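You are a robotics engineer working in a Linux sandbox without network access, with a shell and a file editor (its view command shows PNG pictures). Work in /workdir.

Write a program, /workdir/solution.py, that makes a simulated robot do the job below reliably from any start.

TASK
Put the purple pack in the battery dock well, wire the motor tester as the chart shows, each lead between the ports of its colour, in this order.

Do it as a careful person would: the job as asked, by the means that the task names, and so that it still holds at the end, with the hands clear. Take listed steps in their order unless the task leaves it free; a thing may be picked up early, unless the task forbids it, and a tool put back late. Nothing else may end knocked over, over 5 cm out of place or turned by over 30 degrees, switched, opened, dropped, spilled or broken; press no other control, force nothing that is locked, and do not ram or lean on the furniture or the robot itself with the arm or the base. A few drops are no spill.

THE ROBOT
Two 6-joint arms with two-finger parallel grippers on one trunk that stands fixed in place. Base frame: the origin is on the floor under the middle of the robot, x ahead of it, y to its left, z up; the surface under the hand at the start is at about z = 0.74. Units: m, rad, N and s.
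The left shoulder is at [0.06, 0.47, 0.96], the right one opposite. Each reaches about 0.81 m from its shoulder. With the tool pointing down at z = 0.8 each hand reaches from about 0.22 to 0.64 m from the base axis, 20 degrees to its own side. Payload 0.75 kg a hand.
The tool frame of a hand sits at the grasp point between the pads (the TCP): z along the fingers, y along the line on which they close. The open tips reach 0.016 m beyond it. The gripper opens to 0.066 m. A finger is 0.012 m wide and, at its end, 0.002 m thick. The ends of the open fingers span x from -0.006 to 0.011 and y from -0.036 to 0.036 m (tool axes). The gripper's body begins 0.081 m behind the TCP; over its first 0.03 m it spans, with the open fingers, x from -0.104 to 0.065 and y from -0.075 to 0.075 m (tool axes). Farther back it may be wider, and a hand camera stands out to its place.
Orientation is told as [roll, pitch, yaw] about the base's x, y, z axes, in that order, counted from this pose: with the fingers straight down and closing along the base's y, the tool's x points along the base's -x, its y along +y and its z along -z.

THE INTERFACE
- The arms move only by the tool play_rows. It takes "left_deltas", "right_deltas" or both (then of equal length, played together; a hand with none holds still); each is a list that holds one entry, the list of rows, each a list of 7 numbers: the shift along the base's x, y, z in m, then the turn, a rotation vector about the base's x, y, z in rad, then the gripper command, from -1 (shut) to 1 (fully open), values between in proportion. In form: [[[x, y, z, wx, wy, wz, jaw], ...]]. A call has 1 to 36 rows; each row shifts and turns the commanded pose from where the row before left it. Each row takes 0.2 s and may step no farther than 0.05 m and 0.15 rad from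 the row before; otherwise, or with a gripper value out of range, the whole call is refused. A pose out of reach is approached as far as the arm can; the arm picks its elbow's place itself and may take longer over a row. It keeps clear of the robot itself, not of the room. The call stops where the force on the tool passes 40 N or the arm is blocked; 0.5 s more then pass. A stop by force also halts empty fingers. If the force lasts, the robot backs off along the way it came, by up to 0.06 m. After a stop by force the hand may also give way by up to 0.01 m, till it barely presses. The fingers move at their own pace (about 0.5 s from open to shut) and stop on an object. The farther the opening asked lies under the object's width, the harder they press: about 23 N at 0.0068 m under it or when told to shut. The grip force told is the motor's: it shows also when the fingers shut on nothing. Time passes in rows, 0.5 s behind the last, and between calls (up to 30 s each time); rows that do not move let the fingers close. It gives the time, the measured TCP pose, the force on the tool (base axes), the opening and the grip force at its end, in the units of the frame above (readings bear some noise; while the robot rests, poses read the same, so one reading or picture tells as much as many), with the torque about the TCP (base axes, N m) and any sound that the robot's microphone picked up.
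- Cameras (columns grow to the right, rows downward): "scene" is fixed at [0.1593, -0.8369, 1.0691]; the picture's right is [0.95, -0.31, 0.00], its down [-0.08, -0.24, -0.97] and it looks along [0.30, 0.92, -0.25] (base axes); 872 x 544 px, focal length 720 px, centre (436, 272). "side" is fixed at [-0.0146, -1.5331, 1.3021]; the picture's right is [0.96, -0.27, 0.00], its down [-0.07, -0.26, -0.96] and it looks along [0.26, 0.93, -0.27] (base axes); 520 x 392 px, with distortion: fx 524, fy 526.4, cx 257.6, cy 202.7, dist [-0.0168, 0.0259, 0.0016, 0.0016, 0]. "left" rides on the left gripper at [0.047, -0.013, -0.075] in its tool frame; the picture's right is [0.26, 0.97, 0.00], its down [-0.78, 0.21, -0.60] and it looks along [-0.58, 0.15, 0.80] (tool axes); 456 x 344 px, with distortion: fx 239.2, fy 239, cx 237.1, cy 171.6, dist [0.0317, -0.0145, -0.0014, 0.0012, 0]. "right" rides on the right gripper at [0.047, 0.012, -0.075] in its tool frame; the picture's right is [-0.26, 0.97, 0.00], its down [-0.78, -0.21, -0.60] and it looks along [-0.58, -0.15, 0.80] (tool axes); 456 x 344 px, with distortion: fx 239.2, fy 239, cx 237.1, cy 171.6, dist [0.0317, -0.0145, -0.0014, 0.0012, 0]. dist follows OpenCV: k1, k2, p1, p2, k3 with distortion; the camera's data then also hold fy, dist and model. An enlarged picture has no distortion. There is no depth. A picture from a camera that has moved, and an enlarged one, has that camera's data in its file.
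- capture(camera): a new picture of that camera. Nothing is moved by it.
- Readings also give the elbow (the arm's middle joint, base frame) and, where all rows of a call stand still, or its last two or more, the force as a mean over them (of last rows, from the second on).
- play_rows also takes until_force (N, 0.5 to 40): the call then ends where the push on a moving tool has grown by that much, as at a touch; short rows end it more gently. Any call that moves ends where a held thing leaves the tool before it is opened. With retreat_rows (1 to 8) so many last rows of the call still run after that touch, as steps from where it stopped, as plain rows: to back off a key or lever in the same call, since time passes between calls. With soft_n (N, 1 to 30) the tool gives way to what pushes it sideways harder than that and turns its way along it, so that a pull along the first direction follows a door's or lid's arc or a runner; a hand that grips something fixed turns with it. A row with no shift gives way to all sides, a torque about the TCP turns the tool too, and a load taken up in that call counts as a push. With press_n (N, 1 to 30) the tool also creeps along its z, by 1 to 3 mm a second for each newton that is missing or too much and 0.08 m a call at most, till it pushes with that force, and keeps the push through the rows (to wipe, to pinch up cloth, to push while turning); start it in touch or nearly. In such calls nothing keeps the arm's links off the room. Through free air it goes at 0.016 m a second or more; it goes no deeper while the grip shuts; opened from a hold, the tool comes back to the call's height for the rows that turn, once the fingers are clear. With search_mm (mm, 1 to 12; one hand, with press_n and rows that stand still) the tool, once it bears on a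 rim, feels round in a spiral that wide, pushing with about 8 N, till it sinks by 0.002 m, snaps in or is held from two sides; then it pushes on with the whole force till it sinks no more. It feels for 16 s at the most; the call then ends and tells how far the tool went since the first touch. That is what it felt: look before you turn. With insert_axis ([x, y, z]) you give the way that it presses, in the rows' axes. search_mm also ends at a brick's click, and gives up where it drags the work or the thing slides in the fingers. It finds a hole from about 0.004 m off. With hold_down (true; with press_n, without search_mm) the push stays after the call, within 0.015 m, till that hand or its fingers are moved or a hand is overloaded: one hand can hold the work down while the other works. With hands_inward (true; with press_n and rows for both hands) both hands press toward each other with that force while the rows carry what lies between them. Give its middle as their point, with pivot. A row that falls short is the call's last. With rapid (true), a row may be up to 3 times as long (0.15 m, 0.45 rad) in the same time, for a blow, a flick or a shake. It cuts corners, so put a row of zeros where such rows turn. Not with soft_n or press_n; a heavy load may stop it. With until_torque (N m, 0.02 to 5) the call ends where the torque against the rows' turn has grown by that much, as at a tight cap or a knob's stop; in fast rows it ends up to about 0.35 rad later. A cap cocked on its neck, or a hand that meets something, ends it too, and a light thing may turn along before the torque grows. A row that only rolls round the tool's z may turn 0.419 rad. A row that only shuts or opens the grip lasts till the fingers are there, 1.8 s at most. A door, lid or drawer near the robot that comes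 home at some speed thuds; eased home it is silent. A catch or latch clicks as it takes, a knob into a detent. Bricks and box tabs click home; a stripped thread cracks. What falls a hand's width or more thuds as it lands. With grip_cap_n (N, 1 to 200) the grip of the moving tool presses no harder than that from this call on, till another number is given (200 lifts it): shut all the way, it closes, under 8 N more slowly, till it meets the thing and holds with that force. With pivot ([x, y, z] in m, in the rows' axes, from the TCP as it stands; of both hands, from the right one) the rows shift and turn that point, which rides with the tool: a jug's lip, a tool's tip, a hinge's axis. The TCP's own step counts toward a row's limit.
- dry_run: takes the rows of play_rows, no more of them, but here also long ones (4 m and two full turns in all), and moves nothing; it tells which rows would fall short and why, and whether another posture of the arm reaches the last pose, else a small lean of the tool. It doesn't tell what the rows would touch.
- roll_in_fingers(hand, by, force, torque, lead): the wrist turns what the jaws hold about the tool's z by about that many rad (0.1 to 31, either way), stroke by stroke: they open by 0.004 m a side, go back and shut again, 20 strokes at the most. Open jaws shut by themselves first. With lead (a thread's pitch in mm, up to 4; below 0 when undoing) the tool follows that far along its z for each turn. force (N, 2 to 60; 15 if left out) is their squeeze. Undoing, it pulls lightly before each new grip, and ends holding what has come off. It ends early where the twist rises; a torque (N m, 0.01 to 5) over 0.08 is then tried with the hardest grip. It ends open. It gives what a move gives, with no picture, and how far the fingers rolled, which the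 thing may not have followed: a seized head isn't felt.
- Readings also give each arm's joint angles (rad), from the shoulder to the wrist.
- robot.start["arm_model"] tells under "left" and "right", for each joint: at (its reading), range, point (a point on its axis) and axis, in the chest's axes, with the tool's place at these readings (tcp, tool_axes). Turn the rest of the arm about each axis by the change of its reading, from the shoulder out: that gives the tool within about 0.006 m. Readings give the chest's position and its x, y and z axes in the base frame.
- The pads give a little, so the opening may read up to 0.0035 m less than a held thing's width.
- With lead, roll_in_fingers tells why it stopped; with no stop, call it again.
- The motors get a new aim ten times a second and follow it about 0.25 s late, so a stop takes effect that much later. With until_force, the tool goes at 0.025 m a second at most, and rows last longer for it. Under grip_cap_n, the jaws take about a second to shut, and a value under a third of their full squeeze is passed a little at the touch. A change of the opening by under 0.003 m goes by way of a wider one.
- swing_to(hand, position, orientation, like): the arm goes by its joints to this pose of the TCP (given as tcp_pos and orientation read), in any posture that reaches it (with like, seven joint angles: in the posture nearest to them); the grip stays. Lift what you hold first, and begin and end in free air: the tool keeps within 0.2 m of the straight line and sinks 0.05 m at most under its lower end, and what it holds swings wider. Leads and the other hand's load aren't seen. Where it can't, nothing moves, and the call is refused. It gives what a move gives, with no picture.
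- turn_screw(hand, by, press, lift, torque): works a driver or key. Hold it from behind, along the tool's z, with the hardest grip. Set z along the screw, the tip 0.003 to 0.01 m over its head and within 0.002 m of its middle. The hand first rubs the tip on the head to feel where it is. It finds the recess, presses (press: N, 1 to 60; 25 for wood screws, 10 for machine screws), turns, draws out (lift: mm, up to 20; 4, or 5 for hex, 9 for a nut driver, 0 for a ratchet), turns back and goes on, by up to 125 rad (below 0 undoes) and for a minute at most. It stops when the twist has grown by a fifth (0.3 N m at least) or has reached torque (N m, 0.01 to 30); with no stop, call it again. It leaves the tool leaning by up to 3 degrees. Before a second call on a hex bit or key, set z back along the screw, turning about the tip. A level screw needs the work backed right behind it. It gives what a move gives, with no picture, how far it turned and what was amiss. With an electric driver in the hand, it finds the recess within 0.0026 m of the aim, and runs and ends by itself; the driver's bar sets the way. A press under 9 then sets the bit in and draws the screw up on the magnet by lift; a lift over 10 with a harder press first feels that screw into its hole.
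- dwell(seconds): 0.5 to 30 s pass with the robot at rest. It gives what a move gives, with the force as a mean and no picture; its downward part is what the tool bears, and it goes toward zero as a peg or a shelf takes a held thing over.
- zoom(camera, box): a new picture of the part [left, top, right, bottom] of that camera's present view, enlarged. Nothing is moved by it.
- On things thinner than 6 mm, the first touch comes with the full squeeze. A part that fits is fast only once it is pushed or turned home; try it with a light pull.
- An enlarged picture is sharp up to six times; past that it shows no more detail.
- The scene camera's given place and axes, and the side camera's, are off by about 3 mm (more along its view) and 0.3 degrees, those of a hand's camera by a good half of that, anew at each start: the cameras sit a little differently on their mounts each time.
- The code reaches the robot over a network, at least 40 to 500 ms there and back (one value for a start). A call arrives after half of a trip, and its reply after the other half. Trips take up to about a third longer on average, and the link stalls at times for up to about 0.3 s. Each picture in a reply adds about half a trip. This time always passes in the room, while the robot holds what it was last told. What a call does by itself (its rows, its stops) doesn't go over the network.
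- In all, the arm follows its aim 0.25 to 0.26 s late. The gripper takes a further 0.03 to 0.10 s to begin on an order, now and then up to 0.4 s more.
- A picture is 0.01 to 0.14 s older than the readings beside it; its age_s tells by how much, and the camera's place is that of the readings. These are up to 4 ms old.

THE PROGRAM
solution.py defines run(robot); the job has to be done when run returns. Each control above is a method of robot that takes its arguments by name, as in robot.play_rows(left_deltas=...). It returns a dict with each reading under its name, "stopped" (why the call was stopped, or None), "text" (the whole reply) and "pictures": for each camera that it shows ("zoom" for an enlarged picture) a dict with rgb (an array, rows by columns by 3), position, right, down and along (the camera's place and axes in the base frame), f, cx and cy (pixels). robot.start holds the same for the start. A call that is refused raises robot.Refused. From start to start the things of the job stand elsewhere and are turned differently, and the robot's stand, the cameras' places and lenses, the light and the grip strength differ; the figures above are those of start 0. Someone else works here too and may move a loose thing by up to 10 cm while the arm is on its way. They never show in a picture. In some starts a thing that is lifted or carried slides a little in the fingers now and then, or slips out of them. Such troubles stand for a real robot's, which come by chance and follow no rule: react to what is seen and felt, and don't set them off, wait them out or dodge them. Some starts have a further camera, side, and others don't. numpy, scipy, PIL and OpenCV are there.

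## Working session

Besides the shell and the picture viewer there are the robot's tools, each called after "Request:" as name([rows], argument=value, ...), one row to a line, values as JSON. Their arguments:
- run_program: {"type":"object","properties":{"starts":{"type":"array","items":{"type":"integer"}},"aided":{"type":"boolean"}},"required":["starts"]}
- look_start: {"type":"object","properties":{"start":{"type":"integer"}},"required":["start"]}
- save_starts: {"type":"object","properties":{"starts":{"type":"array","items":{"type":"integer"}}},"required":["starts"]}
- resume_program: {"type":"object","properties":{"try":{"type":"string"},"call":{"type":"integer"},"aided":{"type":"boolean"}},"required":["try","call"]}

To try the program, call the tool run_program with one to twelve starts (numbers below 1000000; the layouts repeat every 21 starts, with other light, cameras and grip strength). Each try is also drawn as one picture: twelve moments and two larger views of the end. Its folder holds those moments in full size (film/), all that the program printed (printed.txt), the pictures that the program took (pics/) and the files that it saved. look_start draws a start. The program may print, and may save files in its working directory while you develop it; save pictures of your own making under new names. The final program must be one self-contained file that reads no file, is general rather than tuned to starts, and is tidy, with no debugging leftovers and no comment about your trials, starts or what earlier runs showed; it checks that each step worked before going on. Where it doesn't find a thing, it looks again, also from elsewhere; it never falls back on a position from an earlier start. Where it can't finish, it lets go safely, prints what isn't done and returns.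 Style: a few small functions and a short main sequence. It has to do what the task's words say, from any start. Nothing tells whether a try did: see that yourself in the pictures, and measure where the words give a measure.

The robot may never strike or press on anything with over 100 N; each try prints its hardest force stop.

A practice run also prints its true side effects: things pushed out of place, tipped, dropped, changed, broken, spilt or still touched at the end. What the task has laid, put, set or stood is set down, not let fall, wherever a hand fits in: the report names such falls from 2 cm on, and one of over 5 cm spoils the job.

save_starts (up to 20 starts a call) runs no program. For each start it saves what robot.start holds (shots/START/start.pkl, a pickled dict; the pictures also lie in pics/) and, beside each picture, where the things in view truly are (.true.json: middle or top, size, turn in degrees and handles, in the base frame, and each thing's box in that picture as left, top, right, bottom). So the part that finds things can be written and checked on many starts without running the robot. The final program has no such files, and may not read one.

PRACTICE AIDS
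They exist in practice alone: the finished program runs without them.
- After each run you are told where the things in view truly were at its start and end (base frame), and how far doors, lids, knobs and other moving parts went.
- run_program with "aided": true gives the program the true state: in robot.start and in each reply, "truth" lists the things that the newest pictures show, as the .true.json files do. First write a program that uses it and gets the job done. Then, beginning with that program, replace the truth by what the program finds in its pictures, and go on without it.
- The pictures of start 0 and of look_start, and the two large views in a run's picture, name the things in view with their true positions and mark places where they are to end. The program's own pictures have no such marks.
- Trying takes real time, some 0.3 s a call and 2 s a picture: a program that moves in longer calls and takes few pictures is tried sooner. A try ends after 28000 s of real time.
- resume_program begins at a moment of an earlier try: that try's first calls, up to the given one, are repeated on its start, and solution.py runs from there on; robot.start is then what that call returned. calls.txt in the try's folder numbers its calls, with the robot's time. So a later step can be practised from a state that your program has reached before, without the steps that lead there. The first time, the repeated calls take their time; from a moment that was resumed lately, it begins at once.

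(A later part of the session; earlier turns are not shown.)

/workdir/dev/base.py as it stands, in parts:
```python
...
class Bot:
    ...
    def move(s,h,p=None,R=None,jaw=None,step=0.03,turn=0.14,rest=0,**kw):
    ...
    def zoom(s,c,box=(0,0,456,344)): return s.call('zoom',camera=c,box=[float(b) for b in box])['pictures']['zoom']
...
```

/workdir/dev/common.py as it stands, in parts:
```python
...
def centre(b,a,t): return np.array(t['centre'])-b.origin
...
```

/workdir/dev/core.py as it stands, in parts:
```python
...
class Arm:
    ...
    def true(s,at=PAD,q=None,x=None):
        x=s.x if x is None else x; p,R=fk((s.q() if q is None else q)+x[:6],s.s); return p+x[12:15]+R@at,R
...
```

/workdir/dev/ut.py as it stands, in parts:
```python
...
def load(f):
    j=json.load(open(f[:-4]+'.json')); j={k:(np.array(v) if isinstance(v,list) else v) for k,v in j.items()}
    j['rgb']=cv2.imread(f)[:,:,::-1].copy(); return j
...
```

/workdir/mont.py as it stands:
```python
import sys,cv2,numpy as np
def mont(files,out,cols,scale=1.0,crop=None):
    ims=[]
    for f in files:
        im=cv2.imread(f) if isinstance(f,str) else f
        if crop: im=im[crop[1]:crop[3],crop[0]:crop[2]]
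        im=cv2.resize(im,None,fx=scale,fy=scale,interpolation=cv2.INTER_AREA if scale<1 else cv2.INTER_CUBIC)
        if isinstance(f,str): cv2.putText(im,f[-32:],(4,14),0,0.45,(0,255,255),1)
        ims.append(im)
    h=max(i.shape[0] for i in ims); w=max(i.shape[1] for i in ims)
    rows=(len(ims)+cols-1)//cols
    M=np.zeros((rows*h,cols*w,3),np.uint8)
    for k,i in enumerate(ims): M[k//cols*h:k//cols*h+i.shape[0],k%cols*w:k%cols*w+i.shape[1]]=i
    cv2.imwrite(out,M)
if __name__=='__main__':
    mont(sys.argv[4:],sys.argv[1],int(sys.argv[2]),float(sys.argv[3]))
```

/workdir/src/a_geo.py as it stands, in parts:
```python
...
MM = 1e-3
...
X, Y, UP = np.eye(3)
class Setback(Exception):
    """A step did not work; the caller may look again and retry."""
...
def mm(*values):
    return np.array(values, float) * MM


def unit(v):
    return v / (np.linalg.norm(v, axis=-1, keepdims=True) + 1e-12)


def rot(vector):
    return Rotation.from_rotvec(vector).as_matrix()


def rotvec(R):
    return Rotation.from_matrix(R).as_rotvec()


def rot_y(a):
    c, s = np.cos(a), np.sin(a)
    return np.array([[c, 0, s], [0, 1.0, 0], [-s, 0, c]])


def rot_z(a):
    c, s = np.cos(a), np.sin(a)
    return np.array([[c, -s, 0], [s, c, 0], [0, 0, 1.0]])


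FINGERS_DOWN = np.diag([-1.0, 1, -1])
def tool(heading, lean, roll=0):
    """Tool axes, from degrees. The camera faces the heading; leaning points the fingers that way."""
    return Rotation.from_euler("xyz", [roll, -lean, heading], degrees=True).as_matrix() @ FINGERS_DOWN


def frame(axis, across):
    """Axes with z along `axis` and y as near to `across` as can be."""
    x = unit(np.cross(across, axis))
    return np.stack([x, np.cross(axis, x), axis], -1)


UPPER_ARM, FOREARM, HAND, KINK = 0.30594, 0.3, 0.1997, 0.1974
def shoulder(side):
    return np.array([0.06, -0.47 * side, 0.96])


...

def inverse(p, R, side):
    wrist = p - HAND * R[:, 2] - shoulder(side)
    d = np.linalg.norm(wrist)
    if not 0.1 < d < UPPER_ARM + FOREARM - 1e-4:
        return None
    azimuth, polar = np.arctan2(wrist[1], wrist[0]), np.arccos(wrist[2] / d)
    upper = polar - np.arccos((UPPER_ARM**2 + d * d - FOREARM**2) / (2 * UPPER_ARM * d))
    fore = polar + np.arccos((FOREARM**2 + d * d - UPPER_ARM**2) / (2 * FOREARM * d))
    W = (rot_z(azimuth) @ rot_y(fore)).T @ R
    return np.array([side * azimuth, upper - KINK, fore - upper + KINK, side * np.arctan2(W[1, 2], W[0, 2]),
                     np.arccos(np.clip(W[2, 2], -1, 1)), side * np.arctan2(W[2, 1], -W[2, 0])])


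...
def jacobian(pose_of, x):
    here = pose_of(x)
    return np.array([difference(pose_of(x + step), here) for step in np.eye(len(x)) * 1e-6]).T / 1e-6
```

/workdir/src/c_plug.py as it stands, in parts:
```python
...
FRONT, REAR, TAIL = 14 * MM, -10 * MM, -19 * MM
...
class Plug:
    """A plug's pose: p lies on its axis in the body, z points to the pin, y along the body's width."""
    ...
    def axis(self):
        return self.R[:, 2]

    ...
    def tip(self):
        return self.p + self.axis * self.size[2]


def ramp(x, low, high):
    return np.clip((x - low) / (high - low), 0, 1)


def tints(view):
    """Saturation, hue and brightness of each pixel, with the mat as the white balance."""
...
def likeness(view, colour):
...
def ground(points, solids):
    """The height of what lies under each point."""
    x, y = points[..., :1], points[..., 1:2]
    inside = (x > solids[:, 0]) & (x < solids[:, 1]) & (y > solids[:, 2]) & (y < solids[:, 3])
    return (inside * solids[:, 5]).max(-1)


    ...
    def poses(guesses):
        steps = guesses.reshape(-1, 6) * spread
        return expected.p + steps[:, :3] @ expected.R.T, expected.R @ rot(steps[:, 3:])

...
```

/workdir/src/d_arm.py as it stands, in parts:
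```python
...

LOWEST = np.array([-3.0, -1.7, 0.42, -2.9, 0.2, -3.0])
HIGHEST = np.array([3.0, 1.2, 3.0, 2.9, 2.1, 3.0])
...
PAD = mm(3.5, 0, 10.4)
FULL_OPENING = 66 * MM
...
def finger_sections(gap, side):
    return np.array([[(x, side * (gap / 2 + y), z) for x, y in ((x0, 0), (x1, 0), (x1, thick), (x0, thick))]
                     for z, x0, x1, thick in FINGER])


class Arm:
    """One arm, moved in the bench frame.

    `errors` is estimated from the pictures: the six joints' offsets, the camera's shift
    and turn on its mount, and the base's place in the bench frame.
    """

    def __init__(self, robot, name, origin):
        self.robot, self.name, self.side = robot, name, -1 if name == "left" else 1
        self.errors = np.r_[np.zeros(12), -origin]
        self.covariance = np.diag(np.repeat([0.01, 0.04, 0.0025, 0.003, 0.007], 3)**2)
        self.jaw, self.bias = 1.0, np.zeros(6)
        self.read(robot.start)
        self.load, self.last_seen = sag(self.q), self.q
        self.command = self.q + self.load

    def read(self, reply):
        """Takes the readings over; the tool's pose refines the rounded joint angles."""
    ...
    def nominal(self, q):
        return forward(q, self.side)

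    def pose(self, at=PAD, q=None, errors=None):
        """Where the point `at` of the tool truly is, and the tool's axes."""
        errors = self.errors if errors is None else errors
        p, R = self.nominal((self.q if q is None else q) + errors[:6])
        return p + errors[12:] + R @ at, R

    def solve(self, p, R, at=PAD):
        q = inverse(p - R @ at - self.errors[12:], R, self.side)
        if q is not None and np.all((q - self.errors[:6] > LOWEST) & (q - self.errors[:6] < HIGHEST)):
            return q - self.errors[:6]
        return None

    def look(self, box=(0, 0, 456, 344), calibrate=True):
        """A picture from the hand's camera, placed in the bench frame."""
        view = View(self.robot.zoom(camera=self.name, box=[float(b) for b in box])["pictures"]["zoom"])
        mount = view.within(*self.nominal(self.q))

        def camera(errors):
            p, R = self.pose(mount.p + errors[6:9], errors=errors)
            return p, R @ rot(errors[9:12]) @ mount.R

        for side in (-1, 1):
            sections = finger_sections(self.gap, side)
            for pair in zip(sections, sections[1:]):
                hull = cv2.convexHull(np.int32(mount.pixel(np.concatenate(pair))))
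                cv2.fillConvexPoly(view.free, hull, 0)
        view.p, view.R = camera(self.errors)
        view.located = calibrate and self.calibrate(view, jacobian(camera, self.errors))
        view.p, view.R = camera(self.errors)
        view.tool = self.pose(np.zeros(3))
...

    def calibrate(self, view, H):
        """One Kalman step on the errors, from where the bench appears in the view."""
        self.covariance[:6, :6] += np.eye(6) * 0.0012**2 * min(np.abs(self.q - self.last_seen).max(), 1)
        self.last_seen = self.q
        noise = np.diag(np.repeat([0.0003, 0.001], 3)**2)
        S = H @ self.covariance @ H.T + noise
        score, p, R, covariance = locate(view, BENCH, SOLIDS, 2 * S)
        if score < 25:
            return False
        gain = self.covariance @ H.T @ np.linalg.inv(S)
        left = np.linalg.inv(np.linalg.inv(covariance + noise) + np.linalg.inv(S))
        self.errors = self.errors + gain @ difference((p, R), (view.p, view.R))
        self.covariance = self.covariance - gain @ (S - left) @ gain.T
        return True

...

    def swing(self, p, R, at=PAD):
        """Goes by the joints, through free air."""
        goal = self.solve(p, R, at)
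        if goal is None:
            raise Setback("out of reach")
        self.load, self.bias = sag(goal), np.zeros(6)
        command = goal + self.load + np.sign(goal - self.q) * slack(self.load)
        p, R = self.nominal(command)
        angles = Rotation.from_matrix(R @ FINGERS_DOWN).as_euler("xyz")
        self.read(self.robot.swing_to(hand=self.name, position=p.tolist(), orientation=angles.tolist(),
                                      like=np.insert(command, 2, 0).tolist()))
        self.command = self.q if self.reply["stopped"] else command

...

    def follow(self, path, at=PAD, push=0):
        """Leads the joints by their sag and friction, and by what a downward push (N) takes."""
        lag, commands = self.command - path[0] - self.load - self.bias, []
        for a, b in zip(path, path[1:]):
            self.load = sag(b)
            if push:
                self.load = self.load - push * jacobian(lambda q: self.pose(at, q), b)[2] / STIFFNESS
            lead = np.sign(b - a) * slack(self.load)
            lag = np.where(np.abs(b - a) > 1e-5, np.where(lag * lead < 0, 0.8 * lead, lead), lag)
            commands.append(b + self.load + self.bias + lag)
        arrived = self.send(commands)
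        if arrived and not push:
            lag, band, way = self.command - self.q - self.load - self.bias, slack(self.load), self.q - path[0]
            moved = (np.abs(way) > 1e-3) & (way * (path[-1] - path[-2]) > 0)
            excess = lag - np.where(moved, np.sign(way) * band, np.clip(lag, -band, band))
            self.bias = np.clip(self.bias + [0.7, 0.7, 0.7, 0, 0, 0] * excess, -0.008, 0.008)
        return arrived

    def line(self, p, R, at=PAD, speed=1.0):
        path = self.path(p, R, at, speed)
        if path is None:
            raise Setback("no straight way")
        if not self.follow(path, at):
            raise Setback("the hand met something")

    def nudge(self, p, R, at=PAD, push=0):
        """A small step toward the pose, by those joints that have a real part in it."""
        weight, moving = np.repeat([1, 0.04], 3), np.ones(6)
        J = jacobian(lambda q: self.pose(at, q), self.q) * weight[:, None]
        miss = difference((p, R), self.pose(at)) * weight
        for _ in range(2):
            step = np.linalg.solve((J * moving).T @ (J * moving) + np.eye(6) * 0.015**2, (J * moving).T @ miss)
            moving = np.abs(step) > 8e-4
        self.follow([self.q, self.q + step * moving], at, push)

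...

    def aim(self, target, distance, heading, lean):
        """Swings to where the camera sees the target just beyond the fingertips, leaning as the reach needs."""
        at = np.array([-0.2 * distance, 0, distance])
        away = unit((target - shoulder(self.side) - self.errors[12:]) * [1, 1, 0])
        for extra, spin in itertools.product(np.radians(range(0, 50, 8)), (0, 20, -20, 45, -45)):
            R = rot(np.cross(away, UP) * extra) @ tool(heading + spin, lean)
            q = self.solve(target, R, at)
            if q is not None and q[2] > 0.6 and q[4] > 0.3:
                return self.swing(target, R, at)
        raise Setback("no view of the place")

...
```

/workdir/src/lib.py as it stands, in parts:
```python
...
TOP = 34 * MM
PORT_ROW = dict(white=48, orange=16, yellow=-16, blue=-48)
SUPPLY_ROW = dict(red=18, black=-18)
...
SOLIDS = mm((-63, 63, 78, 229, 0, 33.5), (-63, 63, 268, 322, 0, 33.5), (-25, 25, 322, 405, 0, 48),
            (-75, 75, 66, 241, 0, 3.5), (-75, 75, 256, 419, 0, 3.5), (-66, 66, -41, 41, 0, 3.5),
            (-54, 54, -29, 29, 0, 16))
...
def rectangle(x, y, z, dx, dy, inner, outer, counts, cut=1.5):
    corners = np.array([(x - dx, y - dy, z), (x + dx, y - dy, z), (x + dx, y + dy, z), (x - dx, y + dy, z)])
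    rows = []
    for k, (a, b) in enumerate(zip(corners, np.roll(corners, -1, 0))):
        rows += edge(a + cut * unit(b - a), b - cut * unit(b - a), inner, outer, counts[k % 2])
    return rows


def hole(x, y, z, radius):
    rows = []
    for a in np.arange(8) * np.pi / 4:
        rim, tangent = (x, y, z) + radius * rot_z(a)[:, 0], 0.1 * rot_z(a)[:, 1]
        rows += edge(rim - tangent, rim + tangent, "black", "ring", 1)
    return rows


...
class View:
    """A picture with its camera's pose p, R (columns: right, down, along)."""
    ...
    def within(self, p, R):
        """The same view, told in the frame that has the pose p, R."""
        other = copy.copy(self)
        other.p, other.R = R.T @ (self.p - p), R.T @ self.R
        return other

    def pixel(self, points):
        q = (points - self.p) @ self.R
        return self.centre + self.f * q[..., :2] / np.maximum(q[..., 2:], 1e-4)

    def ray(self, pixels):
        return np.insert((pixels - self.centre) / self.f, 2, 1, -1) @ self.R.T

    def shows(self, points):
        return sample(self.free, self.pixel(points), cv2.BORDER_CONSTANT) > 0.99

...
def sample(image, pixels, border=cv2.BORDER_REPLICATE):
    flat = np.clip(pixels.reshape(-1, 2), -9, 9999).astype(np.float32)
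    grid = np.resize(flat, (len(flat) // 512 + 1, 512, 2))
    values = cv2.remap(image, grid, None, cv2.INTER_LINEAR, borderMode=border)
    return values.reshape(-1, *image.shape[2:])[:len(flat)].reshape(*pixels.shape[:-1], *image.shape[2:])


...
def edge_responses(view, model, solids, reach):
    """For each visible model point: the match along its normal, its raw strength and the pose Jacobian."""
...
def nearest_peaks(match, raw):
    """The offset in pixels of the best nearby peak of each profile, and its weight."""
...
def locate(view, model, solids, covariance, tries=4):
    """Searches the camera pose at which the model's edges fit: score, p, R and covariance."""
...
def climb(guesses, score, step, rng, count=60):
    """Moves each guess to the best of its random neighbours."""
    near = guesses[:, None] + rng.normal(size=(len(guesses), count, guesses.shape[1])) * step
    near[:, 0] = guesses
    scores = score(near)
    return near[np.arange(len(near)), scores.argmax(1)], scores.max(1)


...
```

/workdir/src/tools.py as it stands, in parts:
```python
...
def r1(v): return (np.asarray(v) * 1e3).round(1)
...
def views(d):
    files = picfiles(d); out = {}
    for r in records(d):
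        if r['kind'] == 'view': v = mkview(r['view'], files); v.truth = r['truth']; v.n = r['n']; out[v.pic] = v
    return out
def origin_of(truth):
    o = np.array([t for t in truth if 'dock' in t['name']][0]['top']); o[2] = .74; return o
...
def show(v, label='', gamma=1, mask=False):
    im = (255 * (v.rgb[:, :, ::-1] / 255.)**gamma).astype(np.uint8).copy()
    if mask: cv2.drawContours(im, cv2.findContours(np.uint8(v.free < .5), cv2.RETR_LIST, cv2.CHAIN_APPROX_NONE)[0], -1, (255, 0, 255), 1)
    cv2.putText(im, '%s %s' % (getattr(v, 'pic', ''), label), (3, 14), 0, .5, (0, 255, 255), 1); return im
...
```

View /workdir/v/a.png

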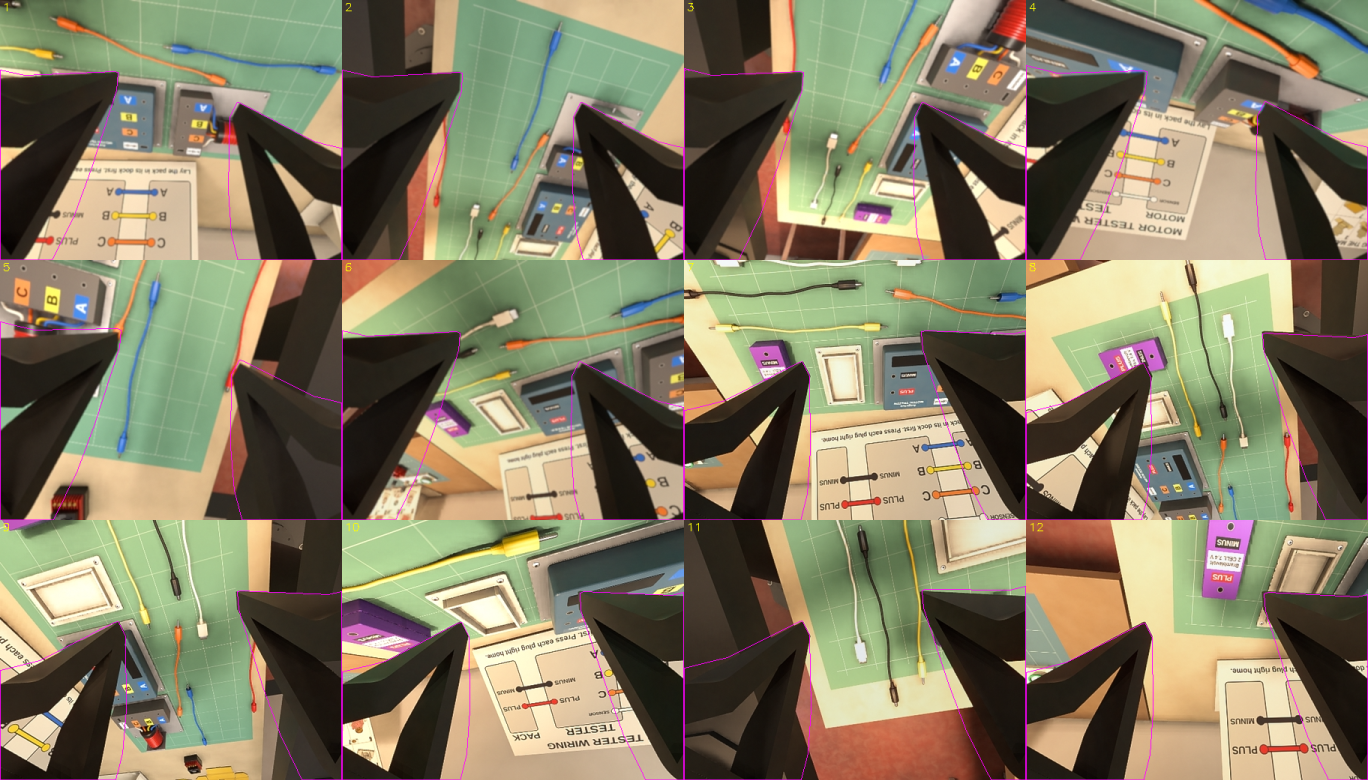

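```bash
cd /workdir/src; python3 - <<'E'
import re
s=open('a_geo.py').read()
a=s.index('def inverse'); b=s.index('    upper = polar')
s=s[:a]+'''def inverse(p, R, side):
    """Joint angles for the pose; what lies too far away is approached from the shoulder."""
    wrist = p - HAND * R[:, 2] - shoulder(side)
    d = np.clip(np.linalg.norm(wrist), 0.1, 0.6)
    azimuth, polar = np.arctan2(wrist[1], wrist[0]), np.arccos(unit(wrist)[2])
'''+s[b:]
s=s.replace('''def unit(v):''','''def ramp(x, low, high):
    return np.clip((x - low) / (high - low), 0, 1)


def unit(v):''')
open('a_geo.py','w').write(s)
s=open('c_plug.py').read()
s=s.replace('''def ramp(x, low, high):
    return np.clip((x - low) / (high - low), 0, 1)


''','')
s=s.replace('''        return self.p + self.axis * self.size[2]
''','''        return self.p + self.axis * self.size[2]

    @property
    def slant(self):
        """For a plug told in a tool's frame: the degrees between its axis and the fingers."""
        return np.degrees(np.arctan2(self.axis[0], self.axis[2]))
''')
s=s.rstrip('\n')+'''


# ---------------------------------------------------------------- seeing the pack

def pack_model():
    """The top of the pack; x points to its PLUS end and z = 0 is its underside."""
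    rows = rectangle(0, 0, 25, 48, 23.5, "purple", "ring", (24, 12), 3)
    rows += rectangle(0, 0, 25, 10.2, 21.3, "white", "purple", (6, 12))
    for colour, side in (("red", 1), ("black", -1)):
        rows += rectangle(19.5 * side, 0, 25, 5.5, 14, colour, "purple", (4, 8)) + hole(35 * side, 0, 25, 3.05)
    return np.array(rows)


PACK = pack_model()
PACK_PATCHES = dict(purple=((-44, -29, 29, 44), (-19, -9, 9, 19)), white=((-7, 7), (-19, -9, 9, 19)),
                    red=((16, 23), (-12, -4, 4, 12)), black=((-16, -23), (-12, -4, 4, 12)))


def fit_pack(view, pose, spread):
    """Score and pose of the pack, searched near the given pose; `spread` is in the pack's axes."""
    local, lever = view.within(*pose), np.diag(spread)
    lever[:3, 3:] = np.cross(lever[3:, 3:], local.p).T
    score, eye, axes, _ = locate(local, PACK, [], lever @ lever.T)
    R = view.R @ axes.T
    return score, (view.p - R @ eye, R)


def find_pack(view):
    """Score and pose of the pack that lies label up anywhere in the view."""
    rng = np.random.default_rng(0)
    maps = {colour: cv2.GaussianBlur(likeness(view, colour) * view.free, (0, 0), 1.2) for colour in PACK_PATCHES}
    rays = view.ray(rng.permutation(np.argwhere(maps["purple"] > 0.7))[:200, ::-1].astype(float))
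    if len(rays) < 100:
        return 0, None

    def score(guesses):
        total = 0
        for colour, (xs, ys) in PACK_PATCHES.items():
            spots = np.add.outer(mm(*xs), 1j * mm(*ys)).ravel() * np.exp(1j * guesses[..., 2:])
            points = np.stack([spots.real + guesses[..., :1], spots.imag + guesses[..., 1:2], 0 * spots.real + 0.025], -1)
            total += sample(maps[colour], view.pixel(points), cv2.BORDER_CONSTANT).mean(-1)
        return total

    centres = view.p + rays * (0.025 - view.p[2]) / np.minimum(rays[:, 2:], -1e-3)
    guesses = np.array([(*centre[:2], yaw) for centre in centres for yaw in np.arange(24) * np.pi / 12])
    guesses = guesses[np.argsort(-score(guesses))[:30]]
    for k in range(6):
        guesses, scores = climb(guesses, score, np.array([0.004, 0.004, 0.12]) * 0.7**k, rng)
    x, y, yaw = guesses[scores.argmax()]
    return fit_pack(view, (np.array([x, y, 0]), rot_z(yaw)), np.r_[mm(4, 4, 4), 0.06, 0.06, 0.08])


'''
open('c_plug.py','w').write(s)

s=open('d_arm.py').read()
s=s.replace("LOWEST = np.array([-3.0, -1.7, 0.42, -2.9, 0.2, -3.0])","LOWEST = np.array([-3.0, -1.7, 0.42, -2.9, 0.17, -3.0])")
s=s.replace('''        self.jaw, self.bias = 1.0, np.zeros(6)
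''','''        self.jaw, self.bias, self.parked = 1.0, np.zeros(6), False
        self.lens = robot.start["pictures"][name]
''')
a=s.index('    def solve('); b=s.index('    def calibrate(')
s=s[:a]+'''    def solve(self, p, R, at=PAD):
        q = inverse(p - R @ at - self.errors[12:], R, self.side)
        return np.clip(q - self.errors[:6], LOWEST, HIGHEST)

    def look(self, close=False, calibrate=True):
        """A picture from the hand's camera, placed in the bench frame; `close` enlarges the fingertips."""
        size = np.array(self.lens["rgb"].shape[1::-1] * 2, float)
        box = size * ([0.25, 0.08, 0.75, 0.58] if close else [0, 0, 1, 1])
        view = View(self.robot.zoom(camera=self.name, box=box.tolist())["pictures"]["zoom"])
        told = view.within(*self.nominal(self.q))

        def camera(errors):
            p, R = self.pose(told.p + errors[6:9], errors=errors)
            return p, R @ rot(errors[9:12]) @ told.R

        view.p, view.R = camera(self.errors)
        mask_fingers(view.within(*self.pose(np.zeros(3))), self.gap)
        view.located = calibrate and self.calibrate(view, jacobian(camera, self.errors))
        view.p, view.R = camera(self.errors)
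        view.tool = self.pose(np.zeros(3))
        return view

'''+s[b:]
s=s.replace('''class Arm:''','''def mask_fingers(view, gap):
    for side in (-1, 1):
        sections = finger_sections(gap - 1.2 * MM, side)
        for pair in zip(sections, sections[1:]):
            hull = cv2.convexHull(np.int32(view.pixel(np.concatenate(pair))))
            cv2.fillConvexPoly(view.free, hull, 0)
            cv2.polylines(view.free, [hull], True, 0, 4)


class Arm:''')
a=s.index('    def swing('); b=s.index('    def follow(')
s=s[:a]+'''    def path(self, start, p, R, at, speed):
        """Joint angles that take the point `at` along a straight line, while the wrist turns joint by joint."""
        goal = self.solve(p, R, at)
        a, b = self.pose(at, start)[0], self.pose(at, goal)[0]
        n = int(max(np.linalg.norm(b - a) / 0.04, np.abs(goal - start).max() / 0.13) / speed) + 1
        path = []
        for t in np.r_[0.35, 1:n, n - 0.35, n] / n if n > 1 else [1]:
            between = start + (goal - start) * t
            q = self.solve(a + (b - a) * t, self.pose(at, between)[1], at)
            path.append(q if np.abs(q - between).max() < 0.7 else between)
        return path

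'''+s[b:]
a=s.index('    def line('); b=s.index('    def nudge(')
s=s[:a]+'''    def move(self, *poses, at=PAD, speed=1.0):
        """Takes the point `at` of the tool through the poses."""
        path, self.parked = [self.q], False
        for p, R in poses:
            path += self.path(path[-1], p, R, at, speed)
        if not self.follow(path, at):
            raise Setback("the hand met something")

    def travel(self, p, R, height, at=PAD):
        """Rises to the height, crosses over and comes down on the pose."""
        here, axes = self.pose(at)
        above = [(np.r_[point[:2], height], turn) for point, turn in ((here, axes), (p, R)) if point[2] < height - 0.01]
        self.move(*above, (p, R), at=at)

'''+s[b:]
a=s.index('    def aim(')
s=s[:a]+'''    def back_off(self, distance):
        p, R = self.pose()
        self.move((p - R[:, 2] * distance, R), speed=0.5)

    def park(self):
        if not self.parked:
            self.travel(np.array([0.27, -0.36 * self.side, 1.05]) + self.errors[12:], tool(0, 0), 0.2)
            self.parked = True


'''
open('d_arm.py','w').write(s)
E
cat > e_plan.py <<'E'
# ---------------------------------------------------------------- planning

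@dataclass
class Port:
    name: str
    colour: str
    p: np.ndarray
    filled: bool = False

    @property
    def seat(self):
        """The pose of a plug that is right home."""
        return Plug(self.colour, self.p + UP * FRONT, frame(-UP, Y))


@dataclass(order=True)
class Option:
    """A pose of an arm's pads; lower costs are better."""
    cost: float
    arm: Arm = field(compare=False, default=None)
    p: np.ndarray = field(compare=False, default=None)
    R: np.ndarray = field(compare=False, default=None)


def block(x, y, z, pitch=16):
    return np.array(list(itertools.product(*(np.linspace(a, b, (b - a) // pitch + 2) for a, b in (x, y, z))))) * MM


def hand_points(gap, side):
    """Points on the fingers, the gripper's body and its two cameras, from the pads."""
    parts = [block((-36, 33), (-75, 75), (-96, -81), 24), block((-30, 30), (-30, 30), (-200, -130), 40),
             block((41, 65), (-12, 12), (-91, -67)) + [0, 13 * MM * side, 0],
             mm(*[(x, y, z) for x, z in ((-103, -95), (-113, -117), (-75, -100), (-50, -105)) for y in (-22, 0, 22)])]
    for sections in (finger_sections(gap, -1), finger_sections(gap, 1)):
        parts += [a + (b - a) * t for a, b in zip(sections, sections[1:]) for t in (0, 0.25, 0.5, 0.75)]
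    return np.concatenate(parts) - PAD


def strain(q):
    """How near joint angles come to a stretched arm, a straight wrist or a limit."""
    easy, hard = np.array([0.8, 0.5, -1.8, -2.2, -2.5]), np.array([0.5, 0.2, -2.08, -2.85, -2.95])
    shares = (easy - [q[2], q[4], -q[4], -abs(q[3]), -abs(q[5])]) / (easy - hard)
    return np.inf if shares.max() > 1 else 2 * (np.maximum(shares, 0)**2).sum()


def crowding(bench, options, gap):
    """How near the hand comes to the table, the chart or an obstacle, for each of the options."""
    local = hand_points(gap, options[0].arm.side)
    points = np.array([option.p + local @ option.R.T for option in options], np.float32)
    room = np.minimum(points[..., 2], 0.85 * (bench.depth - points[..., 0]) + 0.5 * points[..., 2])
    for box in np.float32(bench.obstacles):
        outside = np.maximum(box[0::2] - points, points - box[1::2])
        room = np.minimum(room, np.linalg.norm(np.maximum(outside, 0), axis=2) + np.minimum(outside.max(2), 0))
    lever = np.linalg.norm(local, axis=1)
    least = (room / lever)[:, lever > 25 * MM].min(1)
    return np.where((least < 0.04) | (room.min(1) < -0.5 * MM), np.inf, 2 * ramp(least, 0.2, 0.04)**2)


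def best(bench, options, gap):
    """The option of one arm that costs least, with strain and crowding counted in."""
    options = [Option(o.cost + strain(o.arm.solve(o.p, o.R)), o.arm, o.p, o.R) for o in options if o.R[2, 2] < -0.4]
    options = sorted(o for o in options if o.cost < np.inf)[:150]
    if options:
        for option, extra in zip(options, crowding(bench, options, gap)):
            option.cost += extra
    return min(options, default=Option(np.inf))


def needed(option, what):
    if option.cost == np.inf:
        raise Setback("no pose " + what)
    return option


def plan_view(bench, arm, target, distance, heading, lean):
    """A pose from which the camera sees the target beyond the fingertips."""
    options, ahead = [], np.array([-0.1 * distance, 0, distance])
    for spin, more, roll in itertools.product((0, -25, 25, -50, 50, -90, 90), (0, -15, 15, -30, 30), (0, -15, 15, -30, 30)):
        R = tool(heading + spin, lean + more, roll)
        options.append(Option(abs(spin) / 50 + abs(more) / 30 + abs(roll) / 30, arm, target - R @ ahead, R))
    return best(bench, options, FULL_OPENING)


def opening_for(plug):
    return 2 * plug.size[1] + 10 * MM


def plan_grasp(bench, arm, plug):
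    """The fingers close across the body, at a slant that spares the pivoting if there is room for that."""
    options, tips = [], np.concatenate([finger_sections(opening_for(plug), side)[0] for side in (-1, 1)]) - PAD
    rolls = [(flip + roll, abs(roll) / 20) for flip in (0, 180) for roll in (-24, -12, 0, 12, 24)]
    for roll, penalty in rolls if plug.keyed else [(roll, 0) for roll in range(0, 360, 10)]:
        for slant in (40, 46, 52, 70, 80, 90, 100, 110, 120, 130):
            R = plug.R @ rot_z(np.radians(roll)) @ rot_y(-np.radians(slant))
            points = plug.p + tips @ R.T
            lift = max(0, (ground(points, bench.solids) - points[:, 2]).max() + 0.4 * MM)
            cost = abs(slant - 46) / 40 if slant < 60 else 1.2 + ramp(slant, 90, 130)
            if lift < 4.6 * MM:
                options.append(Option(cost + penalty + 2 * R[2, 1]**2 + (lift / 0.005)**2, arm, plug.p + UP * lift, R))
    return best(bench, options, opening_for(plug))


def upright(held, heading):
    """The tool's axes that stand the held plug on its pin."""
    return tool(heading, 0) @ held.R.T


def plan_insertion(bench, arm, port, held=None):
    held, options = held or Plug(port.colour, PAD, rot_y(np.radians(48))), []
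    for heading in [0] if held.keyed else range(-80, 90, 10):
        R = upright(held, heading)
        options.append(Option((heading / 60)**2, arm, port.seat.p + R @ (PAD - held.p), R))
    return best(bench, options, 20 * MM)


EDGE_BEFORE, EDGE_AFTER = mm(-11.5, 0, 30), mm(-9.3, 0, 1.5)


def plan_pivot(bench, arm, anchor):
    """The pose in which the edge of a box has pushed the held plug's tail up against the fingers."""
    edges = [(mm(-63, y, 34), 0) for y in (100, 120, 140, 160, 180, 200, 295)]
    edges += [(bench.pack[0] + mm(-47.5, 0, 25), 0), (bench.pack[0] + mm(-15, -23, 25), 90)]
    options = []
    for (point, heading), lean, roll in itertools.product(edges, (-5, 5, 12, 20), (-20, -10, 0, 10, 20)):
        R = tool(heading, lean, roll)
        pull = 0 if anchor is None else (max(np.linalg.norm(point - anchor) - 0.11, 0) / 0.035)**2
        cost = ((lean - 5) / 15)**2 + (roll / 12)**2 + pull + (point[2] < TOP)
        options.append(Option(cost, arm, point - R @ (EDGE_AFTER + mm(0, 0, 5) - PAD), R))
    return best(bench, options, 12 * MM)


DOCKED = mm(0, 0, 4), np.eye(3)
PACK_LIFT = 24 * MM


def pack_grips():
    """Costs and poses of the pads in the pack's frame; the fingertips stay above the dock's walls."""
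    for heading, lean, along in itertools.product((0, 180), range(-32, 45, 8), (-12, 0, 12)):
        R = tool(heading, lean)
        depth = ((finger_sections(0, 1)[0] - PAD) @ R[2]).min()
        yield (lean / 45)**2 + abs(along) / 20, mm(along, 0, 14.5) - UP * depth, R


def plan_carry(bench, arm, start, goal):
    """The cheapest way to carry the pack level from one pose to the other: cost, grip and the pack's poses."""
    plans = [(np.inf, None, None)]
    yaw = np.arctan2(start[1][1, 0], start[1][0, 0])
    turn = rotvec(goal[1] @ rot_z(-yaw))[2]
    for angle in (turn, turn - 2 * np.pi * np.sign(turn)):
        steps = np.linspace(0, 1, int(abs(angle) / 0.4) + 3)
        way = [(np.r_[start[0][:2] + (goal[0] - start[0])[:2] * t, PACK_LIFT], rot_z(yaw + angle * t)) for t in steps]
        for cost, pad, axes in pack_grips():
            options = [Option(0, arm, p + R @ pad, R @ axes) for p, R in (start, *way, goal)]
            joints = np.array([arm.solve(option.p, option.R) for option in options])
            cost += max(map(strain, joints)) + abs(angle) / 6
            if cost < min(plan[0] for plan in plans) and np.abs(np.diff(joints, axis=0)).max() < 1.2:
                plans.append((cost + crowding(bench, options, FULL_OPENING).max(), (pad, axes), way))
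    return min(plans, key=lambda plan: plan[0])


def plan_pack(bench, arm, pose):
    """Grip, way and goal of the pack's next move: into the dock, or to where it can be gripped better."""
    plans = [(*plan_carry(bench, arm, pose, DOCKED), DOCKED)]
    for yaw in np.radians([0, 40, -40, 80, -80]) if plans[0][0] > 2.5 else []:
        halt = mm(20, -110, 0), rot_z(yaw)
        cost, grip, way = plan_carry(bench, arm, pose, halt)
        plans.append((cost + plan_carry(bench, arm, halt, DOCKED)[0] + 0.5, grip, way, halt))
    return min(plans, key=lambda plan: plan[0])


E
cat > f_job.py <<'E'
# ---------------------------------------------------------------- the job's state

# Keep-out zones: whatever stands beyond the mat's left end.
BEYOND = mm((-130, 0, 525, 900, 0, 45))


class Bench:
    """The arms, and what is known of the things on the bench."""

    def __init__(self, arms):
        self.arms, self.pack, self.depth = arms, None, 0.1
        self.overview, self.misses = [], []
        self.leads = {colour: [Port("motor", colour, mm(x, 282, 34)), Port("tester", colour, mm(x, 212, 34))]
                      for colour, x in PORT_ROW.items()}

    def note_docked(self, p, R):
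        self.pack, self.depth = (p, R), 0.1
        for colour, x in SUPPLY_ROW.items():
            on_pack = p + R @ mm(35 * np.sign(x), 0, 25)
            self.leads[colour] = [Port("tester", colour, mm(x, 92, 34)), Port("pack", colour, np.r_[on_pack[:2], 29 * MM])]

    @property
    def solids(self):
        return np.vstack([SOLIDS, mm(-48, 48, -23.5, 23.5, 0, 28.5)]) if self.pack else SOLIDS

    @property
    def obstacles(self):
        """The solids, the plugs that are in, and the loops of the finished leads."""
        boxes = [*self.solids, BEYOND[0]]
        for ports in self.leads.values():
            points = np.array([port.p for port in ports if port.filled])
            if len(points):
                low, high = points.min(0) - mm(7, 7, 0), points.max(0) + mm(7, 7, 40 * len(points))
                boxes.append(np.c_[low, high].ravel())
        return np.array(boxes)


E
cat > t_plan.py <<'E'
from tools import *
import time
def fake(n):
    s=pickle.load(open('/workdir/shots/%d/start.pkl'%n,'rb')); T=[]
    for f in glob.glob('/workdir/shots/%d/pics/*.true.json'%n):
        t=json.load(open(f)); T+=[x for x in (t if isinstance(t,list) else t['things']) if x['name']+str(x.get('centre')) not in [y['name']+str(y.get('centre')) for y in T]]
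    class R: start=s
    o=origin_of(T); return Bench([Arm(R,h,o) for h in('left','right')]),T,o
def hl(R):
    e=Rotation.from_matrix(R@FINGERS_DOWN).as_euler('xyz',degrees=True); return '%d/%d/%d'%(round(e[2]),round(-e[1]),round(e[0]))
if __name__=='__main__':
  for n in range(20):
    b,T,o=fake(n); pk=[t for t in T if 'pack' in t['name']][0]; pose=(np.r_[(pk['centre']-o)[:2],0],rot_z(np.radians(pk['yaw']+90))); b.depth=max(.1,pose[0][0]+.055)
    t0=time.time(); c,g,way,goal=plan_pack(b,b.arms[1],pose); s='%2d %s pack %d: %.1f %s'%(n,o[:2].round(2),(pk['yaw']+270)%360-180,c,g and (hl(g[1])+' %d'%(g[0][0]*1e3)))
    if goal is not DOCKED: c,g,_,g2=plan_pack(b,b.arms[1],goal); s+=' via %d: %.1f %s %d %s'%(np.degrees(rotvec(goal[1])[2]),c,hl(g[1]),g[0][0]*1e3,g2 is DOCKED)
    s+=' %.1fs |'%(time.time()-t0); b.note_docked(*DOCKED)
    for col,ports in b.leads.items():
        s+=' '+col[0]+':'
        for a in b.arms:
            cs=[plan_insertion(b,a,p) for p in ports]
            if min(cs).cost<99: s+=a.name[0].upper()+','.join('%.1f(%s)'%(x.cost,hl(x.R).split('/')[0]) if x.cost<99 else '-' for x in cs)
        for p in ports: p.filled=True
    print(s)
E
python3 t_plan.py
```

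```text
 0 [ 0.54 -0.15] pack -118: 0.7 0/0/0 0 0.2s | w:L0.0(0),0.0(0) o:L0.0(0),0.0(0)R-,0.3(30) y:L0.0(0),0.0(0)R-,0.1(20) b:L0.0(0),0.0(0)R1.5(40),0.0(10) r:L2.8(-20),-R0.0(0),0.0(0) b:L0.3(-20),-R0.0(0),0.0(0)
 1 [ 0.54 -0.1 ] pack 18: 0.5 0/16/0 0 0.2s | w:L0.0(0),0.0(0) o:L0.0(0),0.0(0) y:L0.0(0),0.0(0)R-,1.3(50) b:L0.0(0),0.0(0)R-,0.5(30) r:L0.0(-10),-R0.0(0),0.0(0) b:L0.0(0),0.5(-30)R0.0(0),0.0(0)
 2 [ 0.54 -0.1 ] pack -77: 0.6 180/-8/0 0 0.2s | w:L0.0(0),0.0(0) o:L0.0(0),0.0(0) y:L0.0(0),0.0(0)R-,1.3(50) b:L0.0(0),0.0(0)R-,0.5(30) r:L0.0(-10),-R0.0(0),0.0(0) b:L0.0(0),0.5(-30)R0.0(0),0.0(0)
 3 [ 0.49 -0.1 ] pack 133: 0.7 0/0/0 0 0.2s | w:L0.0(0),0.0(0) o:L0.0(0),0.0(0)R-,0.6(40) y:L0.0(0),0.0(0)R-,0.2(30) b:L0.0(0),0.0(0)R-,0.1(20) r:L0.0(0),0.8(-40)R0.0(0),0.0(0) b:L0.0(0),0.1(-20)R0.0(0),0.0(0)
 4 [ 0.49 -0.15] pack -32: 0.4 0/0/0 0 0.2s | w:L0.0(0),0.0(0) o:L0.0(0),0.0(0)R3.7(50),0.1(20) y:L0.0(0),0.0(0)R0.8(40),0.0(10) b:L0.0(0),0.0(0)R0.3(30),0.0(0) r:L0.2(-10),-R0.0(0),0.0(0) b:L0.0(-10),1.0(-50)R0.0(0),0.0(0)
 5 [ 0.49 -0.1 ] pack -18: 0.3 180/0/0 0 0.2s | w:L0.0(0),0.0(0) o:L0.0(0),0.0(0)R-,0.6(40) y:L0.0(0),0.0(0)R-,0.2(30) b:L0.0(0),0.0(0)R-,0.1(20) r:L0.0(0),0.8(-40)R0.0(0),0.0(0) b:L0.0(0),0.1(-20)R0.0(0),0.0(0)
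 6 [ 0.49 -0.1 ] pack -133: 0.7 180/0/0 0 0.2s | w:L0.0(0),0.0(0) o:L0.0(0),0.0(0)R-,0.6(40) y:L0.0(0),0.0(0)R-,0.2(30) b:L0.0(0),0.0(0)R-,0.1(20) r:L0.0(0),0.8(-40)R0.0(0),0.0(0) b:L0.0(0),0.1(-20)R0.0(0),0.0(0)
 7 [ 0.54 -0.05] pack 140: 2.9 0/0/0 0 via 40: 0.7 0/24/0 0 True 1.8s | w:L0.2(0),0.0(0) o:L0.0(10),0.0(0) y:L0.0(0),0.0(0) b:L0.0(0),0.0(0) r:L0.0(0),0.6(-30)R0.1(20),0.0(0) b:L0.0(0),0.0(-10)R0.0(10),0.0(0)
 8 [ 0.54 -0.  ] pack 105: 2.3 0/32/0 -12 0.2s | w:L0.5(0),0.1(0) o:L0.0(10),0.0(10) y:L0.0(10),0.0(0) b:L0.0(0),0.0(0) r:L0.0(0),0.0(-10)R2.3(50),0.0(10) b:L0.0(0),0.0(0)R0.4(30),0.0(0)
 9 [ 0.49 -0.15] pack -47: 0.4 180/0/0 0 0.2s | w:L0.0(0),0.0(0) o:L0.0(0),0.0(0)R3.7(50),0.1(20) y:L0.0(0),0.0(0)R0.8(40),0.0(10) b:L0.0(0),0.0(0)R0.3(30),0.0(0) r:L0.2(-10),-R0.0(0),0.0(0) b:L0.0(-10),1.0(-50)R0.0(0),0.0(0)
10 [ 0.49 -0.15] pack -133: 0.7 180/0/0 0 0.2s | w:L0.0(0),0.0(0) o:L0.0(0),0.0(0)R3.7(50),0.1(20) y:L0.0(0),0.0(0)R0.8(40),0.0(10) b:L0.0(0),0.0(0)R0.3(30),0.0(0) r:L0.2(-10),-R0.0(0),0.0(0) b:L0.0(-10),1.0(-50)R0.0(0),0.0(0)
11 [ 0.49 -0.15] pack -165: 0.8 180/8/0 0 0.2s | w:L0.0(0),0.0(0) o:L0.0(0),0.0(0)R3.7(50),0.1(20) y:L0.0(0),0.0(0)R0.8(40),0.0(10) b:L0.0(0),0.0(0)R0.3(30),0.0(0) r:L0.2(-10),-R0.0(0),0.0(0) b:L0.0(-10),1.0(-50)R0.0(0),0.0(0)
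12 [ 0.54 -0.1 ] pack -145: 1.3 180/8/0 0 via -40: 0.5 180/-8/0 0 True 2.2s | w:L0.0(0),0.0(0) o:L0.0(0),0.0(0) y:L0.0(0),0.0(0)R-,1.3(50) b:L0.0(0),0.0(0)R-,0.5(30) r:L0.0(-10),-R0.0(0),0.0(0) b:L0.0(0),0.5(-30)R0.0(0),0.0(0)
13 [ 0.49 -0.15] pack 37: 0.4 0/8/0 0 0.2s | w:L0.0(0),0.0(0) o:L0.0(0),0.0(0)R3.7(50),0.1(20) y:L0.0(0),0.0(0)R0.8(40),0.0(10) b:L0.0(0),0.0(0)R0.3(30),0.0(0) r:L0.2(-10),-R0.0(0),0.0(0) b:L0.0(-10),1.0(-50)R0.0(0),0.0(0)
14 [ 0.49 -0.  ] pack 102: 1.0 0/24/0 0 0.2s | w:L0.1(0),0.0(0) o:L0.0(0),0.0(0) y:L0.0(10),0.0(0) b:L0.0(10),0.0(0) r:L0.0(0),0.0(0)R0.2(30),0.0(0) b:L0.0(0),0.0(0)R0.1(20),0.0(0)
15 [ 0.49 -0.15] pack 28: 0.4 0/0/0 0 0.2s | w:L0.0(0),0.0(0) o:L0.0(0),0.0(0)R3.7(50),0.1(20) y:L0.0(0),0.0(0)R0.8(40),0.0(10) b:L0.0(0),0.0(0)R0.3(30),0.0(0) r:L0.2(-10),-R0.0(0),0.0(0) b:L0.0(-10),1.0(-50)R0.0(0),0.0(0)
16 [ 0.54 -0.15] pack 13: 0.4 0/0/0 0 0.2s | w:L0.0(0),0.0(0) o:L0.0(0),0.0(0)R-,0.3(30) y:L0.0(0),0.0(0)R-,0.1(20) b:L0.0(0),0.0(0)R1.5(40),0.0(10) r:L2.8(-20),-R0.0(0),0.0(0) b:L0.3(-20),-R0.0(0),0.0(0)
17 [ 0.49 -0.2 ] pack 0: 0.3 0/0/0 0 0.1s | w:L0.0(0),0.0(0)R-,0.0(0) o:L0.0(0),0.0(0)R0.2(20),0.0(0) y:L0.0(0),0.0(0)R0.1(20),0.0(0) b:L0.0(0),0.0(0)R0.0(10),0.0(0) r:R0.0(0),0.0(0) b:L1.0(-20),-R0.0(0),0.0(0)
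18 [ 0.49 -0.05] pack -133: 0.7 180/-8/0 0 0.2s | w:L0.0(0),0.0(0) o:L0.0(0),0.0(0) y:L0.0(0),0.0(0) b:L0.0(0),0.0(0)R-,1.0(50) r:L0.0(0),0.1(-20)R0.0(10),0.0(0) b:L0.0(0),0.0(0)R0.0(0),0.0(0)
19 [ 0.54 -0.1 ] pack -10: 0.4 0/16/0 0 0.2s | w:L0.0(0),0.0(0) o:L0.0(0),0.0(0) y:L0.0(0),0.0(0)R-,1.3(50) b:L0.0(0),0.0(0)R-,0.5(30) r:L0.0(-10),-R0.0(0),0.0(0) b:L0.0(0),0.5(-30)R0.0(0),0.0(0)
```

```bash
cd /workdir/src; ls -la; cat > t_pack.py <<'E'
from tools import *
import time
ims=[]
for d in sorted(glob.glob('/workdir/runs/012*')):
    V=views(d); s=d[-2:]
    for k in (7,8,10,12):
        v=V[k]; T=v.truth or V[7].truth; o=origin_of(T); pk=[t for t in T if 'pack' in t['name']][0]; t0=time.time()
        sc,pose=find_pack(v)
        if pose is None: s+=' | none'; continue
        yaw=np.degrees(np.arctan2(pose[1][1,0],pose[1][0,0])); e=pose[0]+pose[1]@mm(0,0,12.5)-(pk['centre']-o)
        s+=' | %3.0f %s %.0f t%.0f'%(sc,r1(e).round().astype(int),(yaw-pk['yaw']-90+180)%360-180,np.degrees(np.arccos(pose[1][2,2])))
    print(s,'%.1fs'%(time.time()-t0))
E
python3 t_pack.py
```

```text
total 144
drwxr-xr-x 2 agent agent  4096 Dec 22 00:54 .
drwxr-xr-x 9 agent agent  4096 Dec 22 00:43 ..
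-rw-r--r-- 1 agent agent  3245 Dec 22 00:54 a_geo.py
-rw-r--r-- 1 agent agent 11784 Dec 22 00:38 b_bench.py
-rw-r--r-- 1 agent agent 14784 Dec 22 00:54 c_plug.py
-rw-r--r-- 1 agent agent  9539 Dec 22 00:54 d_arm.py
-rw-r--r-- 1 agent agent  8138 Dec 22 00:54 e_plan.py
-rw-r--r-- 1 agent agent  1502 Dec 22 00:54 f_job.py
-rw-r--r-- 1 agent agent 48992 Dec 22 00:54 lib.py
-rw-r--r-- 1 agent agent  1105 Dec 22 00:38 t_find.py
-rw-r--r-- 1 agent agent  1134 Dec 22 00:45 t_held.py
-rw-r--r-- 1 agent agent  1528 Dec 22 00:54 t_plan.py
-rw-r--r-- 1 agent agent  1838 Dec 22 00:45 t_shape.py
-rw-r--r-- 1 agent agent   568 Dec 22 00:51 t_tmp.py
-rw-r--r-- 1 agent agent  2252 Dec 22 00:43 tools.py
-rw-r--r-- 1 agent agent   785 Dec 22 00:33 x1.py
-rw-r--r-- 1 agent agent  1703 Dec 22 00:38 z_dev.py
21 |   3 [-19 -63  -1] -150 t1 |  22 [-1  0  1] -0 t2 |   6 [ 1  2 -3] 39 t1 |  30 [0 0 0] -1 t1 0.3s
23 |   6 [-34 -10   0] 8 t1 |  52 [-1  0  0] 0 t1 |  20 [0 0 0] 5 t2 |  56 [ 0  0 -1] -0 t1 0.2s
26 | none |  20 [-2 -4  0] 5 t4 |   5 [-83  82   4] 107 t2 |  37 [-1  0  0] -0 t1 0.2s
28 |   3 [10 25  1] 37 t1 |  29 [0 0 0] 0 t2 |  13 [-43  38   1] 178 t2 |  36 [0 0 1] -0 t1 0.3s
29 |  20 [-12  -1   2] -0 t4 |  22 [-8 -1 -2] -0 t3 |  21 [-1  0  0] -2 t1 |  34 [0 1 1] -1 t1 0.3s
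33 |   7 [-9 11 -2] -172 t2 |  31 [-1  1  0] 0 t1 |   9 [53 52 -6] 116 t10 |  41 [-1  1  1] 0 t1 0.3s
35 |   3 [-26   2   4] -153 t2 |  59 [0 1 0] 1 t0 |   6 [-24  -7  -1] 10 t3 |  62 [0 1 0] 1 t1 0.2s
38 |   5 [ -3 -13   2] -25 t1 |  32 [ 0 -1  0] -1 t1 |  16 [-8  8  4] -9 t3 |  43 [0 0 0] -1 t1 0.3s
```

```bash
cd /workdir/src; cat > t_tmp.py <<'E'
from tools import *
ims=[]
for d,k in (('012_21',12),('012_35',12),('012_26',8),('012_29',8),('012_38',12),('012_23',8)):
    v=views(d)[k]; sc,(p,R)=find_pack(v); im=cv2.resize(show(v),None,fx=3,fy=3,interpolation=cv2.INTER_CUBIC)
    loc=v.within(p,R); m=PACK[loc.shows(PACK[:,:3])]; match,raw,J,_=edge_responses(loc,PACK,[],3); off,w=nearest_peaks(match,raw)
    for u,x in zip(loc.pixel(m[:,:3]),w): cv2.circle(im,tuple(int(round(x)) for x in (u+.5)*3-.5),1,(0,255,0) if x>.5 else (0,255,255) if x>.2 else (0,0,255),-1)
    c=(loc.pixel(mm(0,0,25))*3).astype(int); im=cv2.copyMakeBorder(im,200,200,200,200,0); ims.append(im[c[1]:c[1]+400,c[0]:c[0]+400])
mont(ims,'/workdir/v/a.png',3)
E
python3 t_tmp.py
```

```text
(no output)
```

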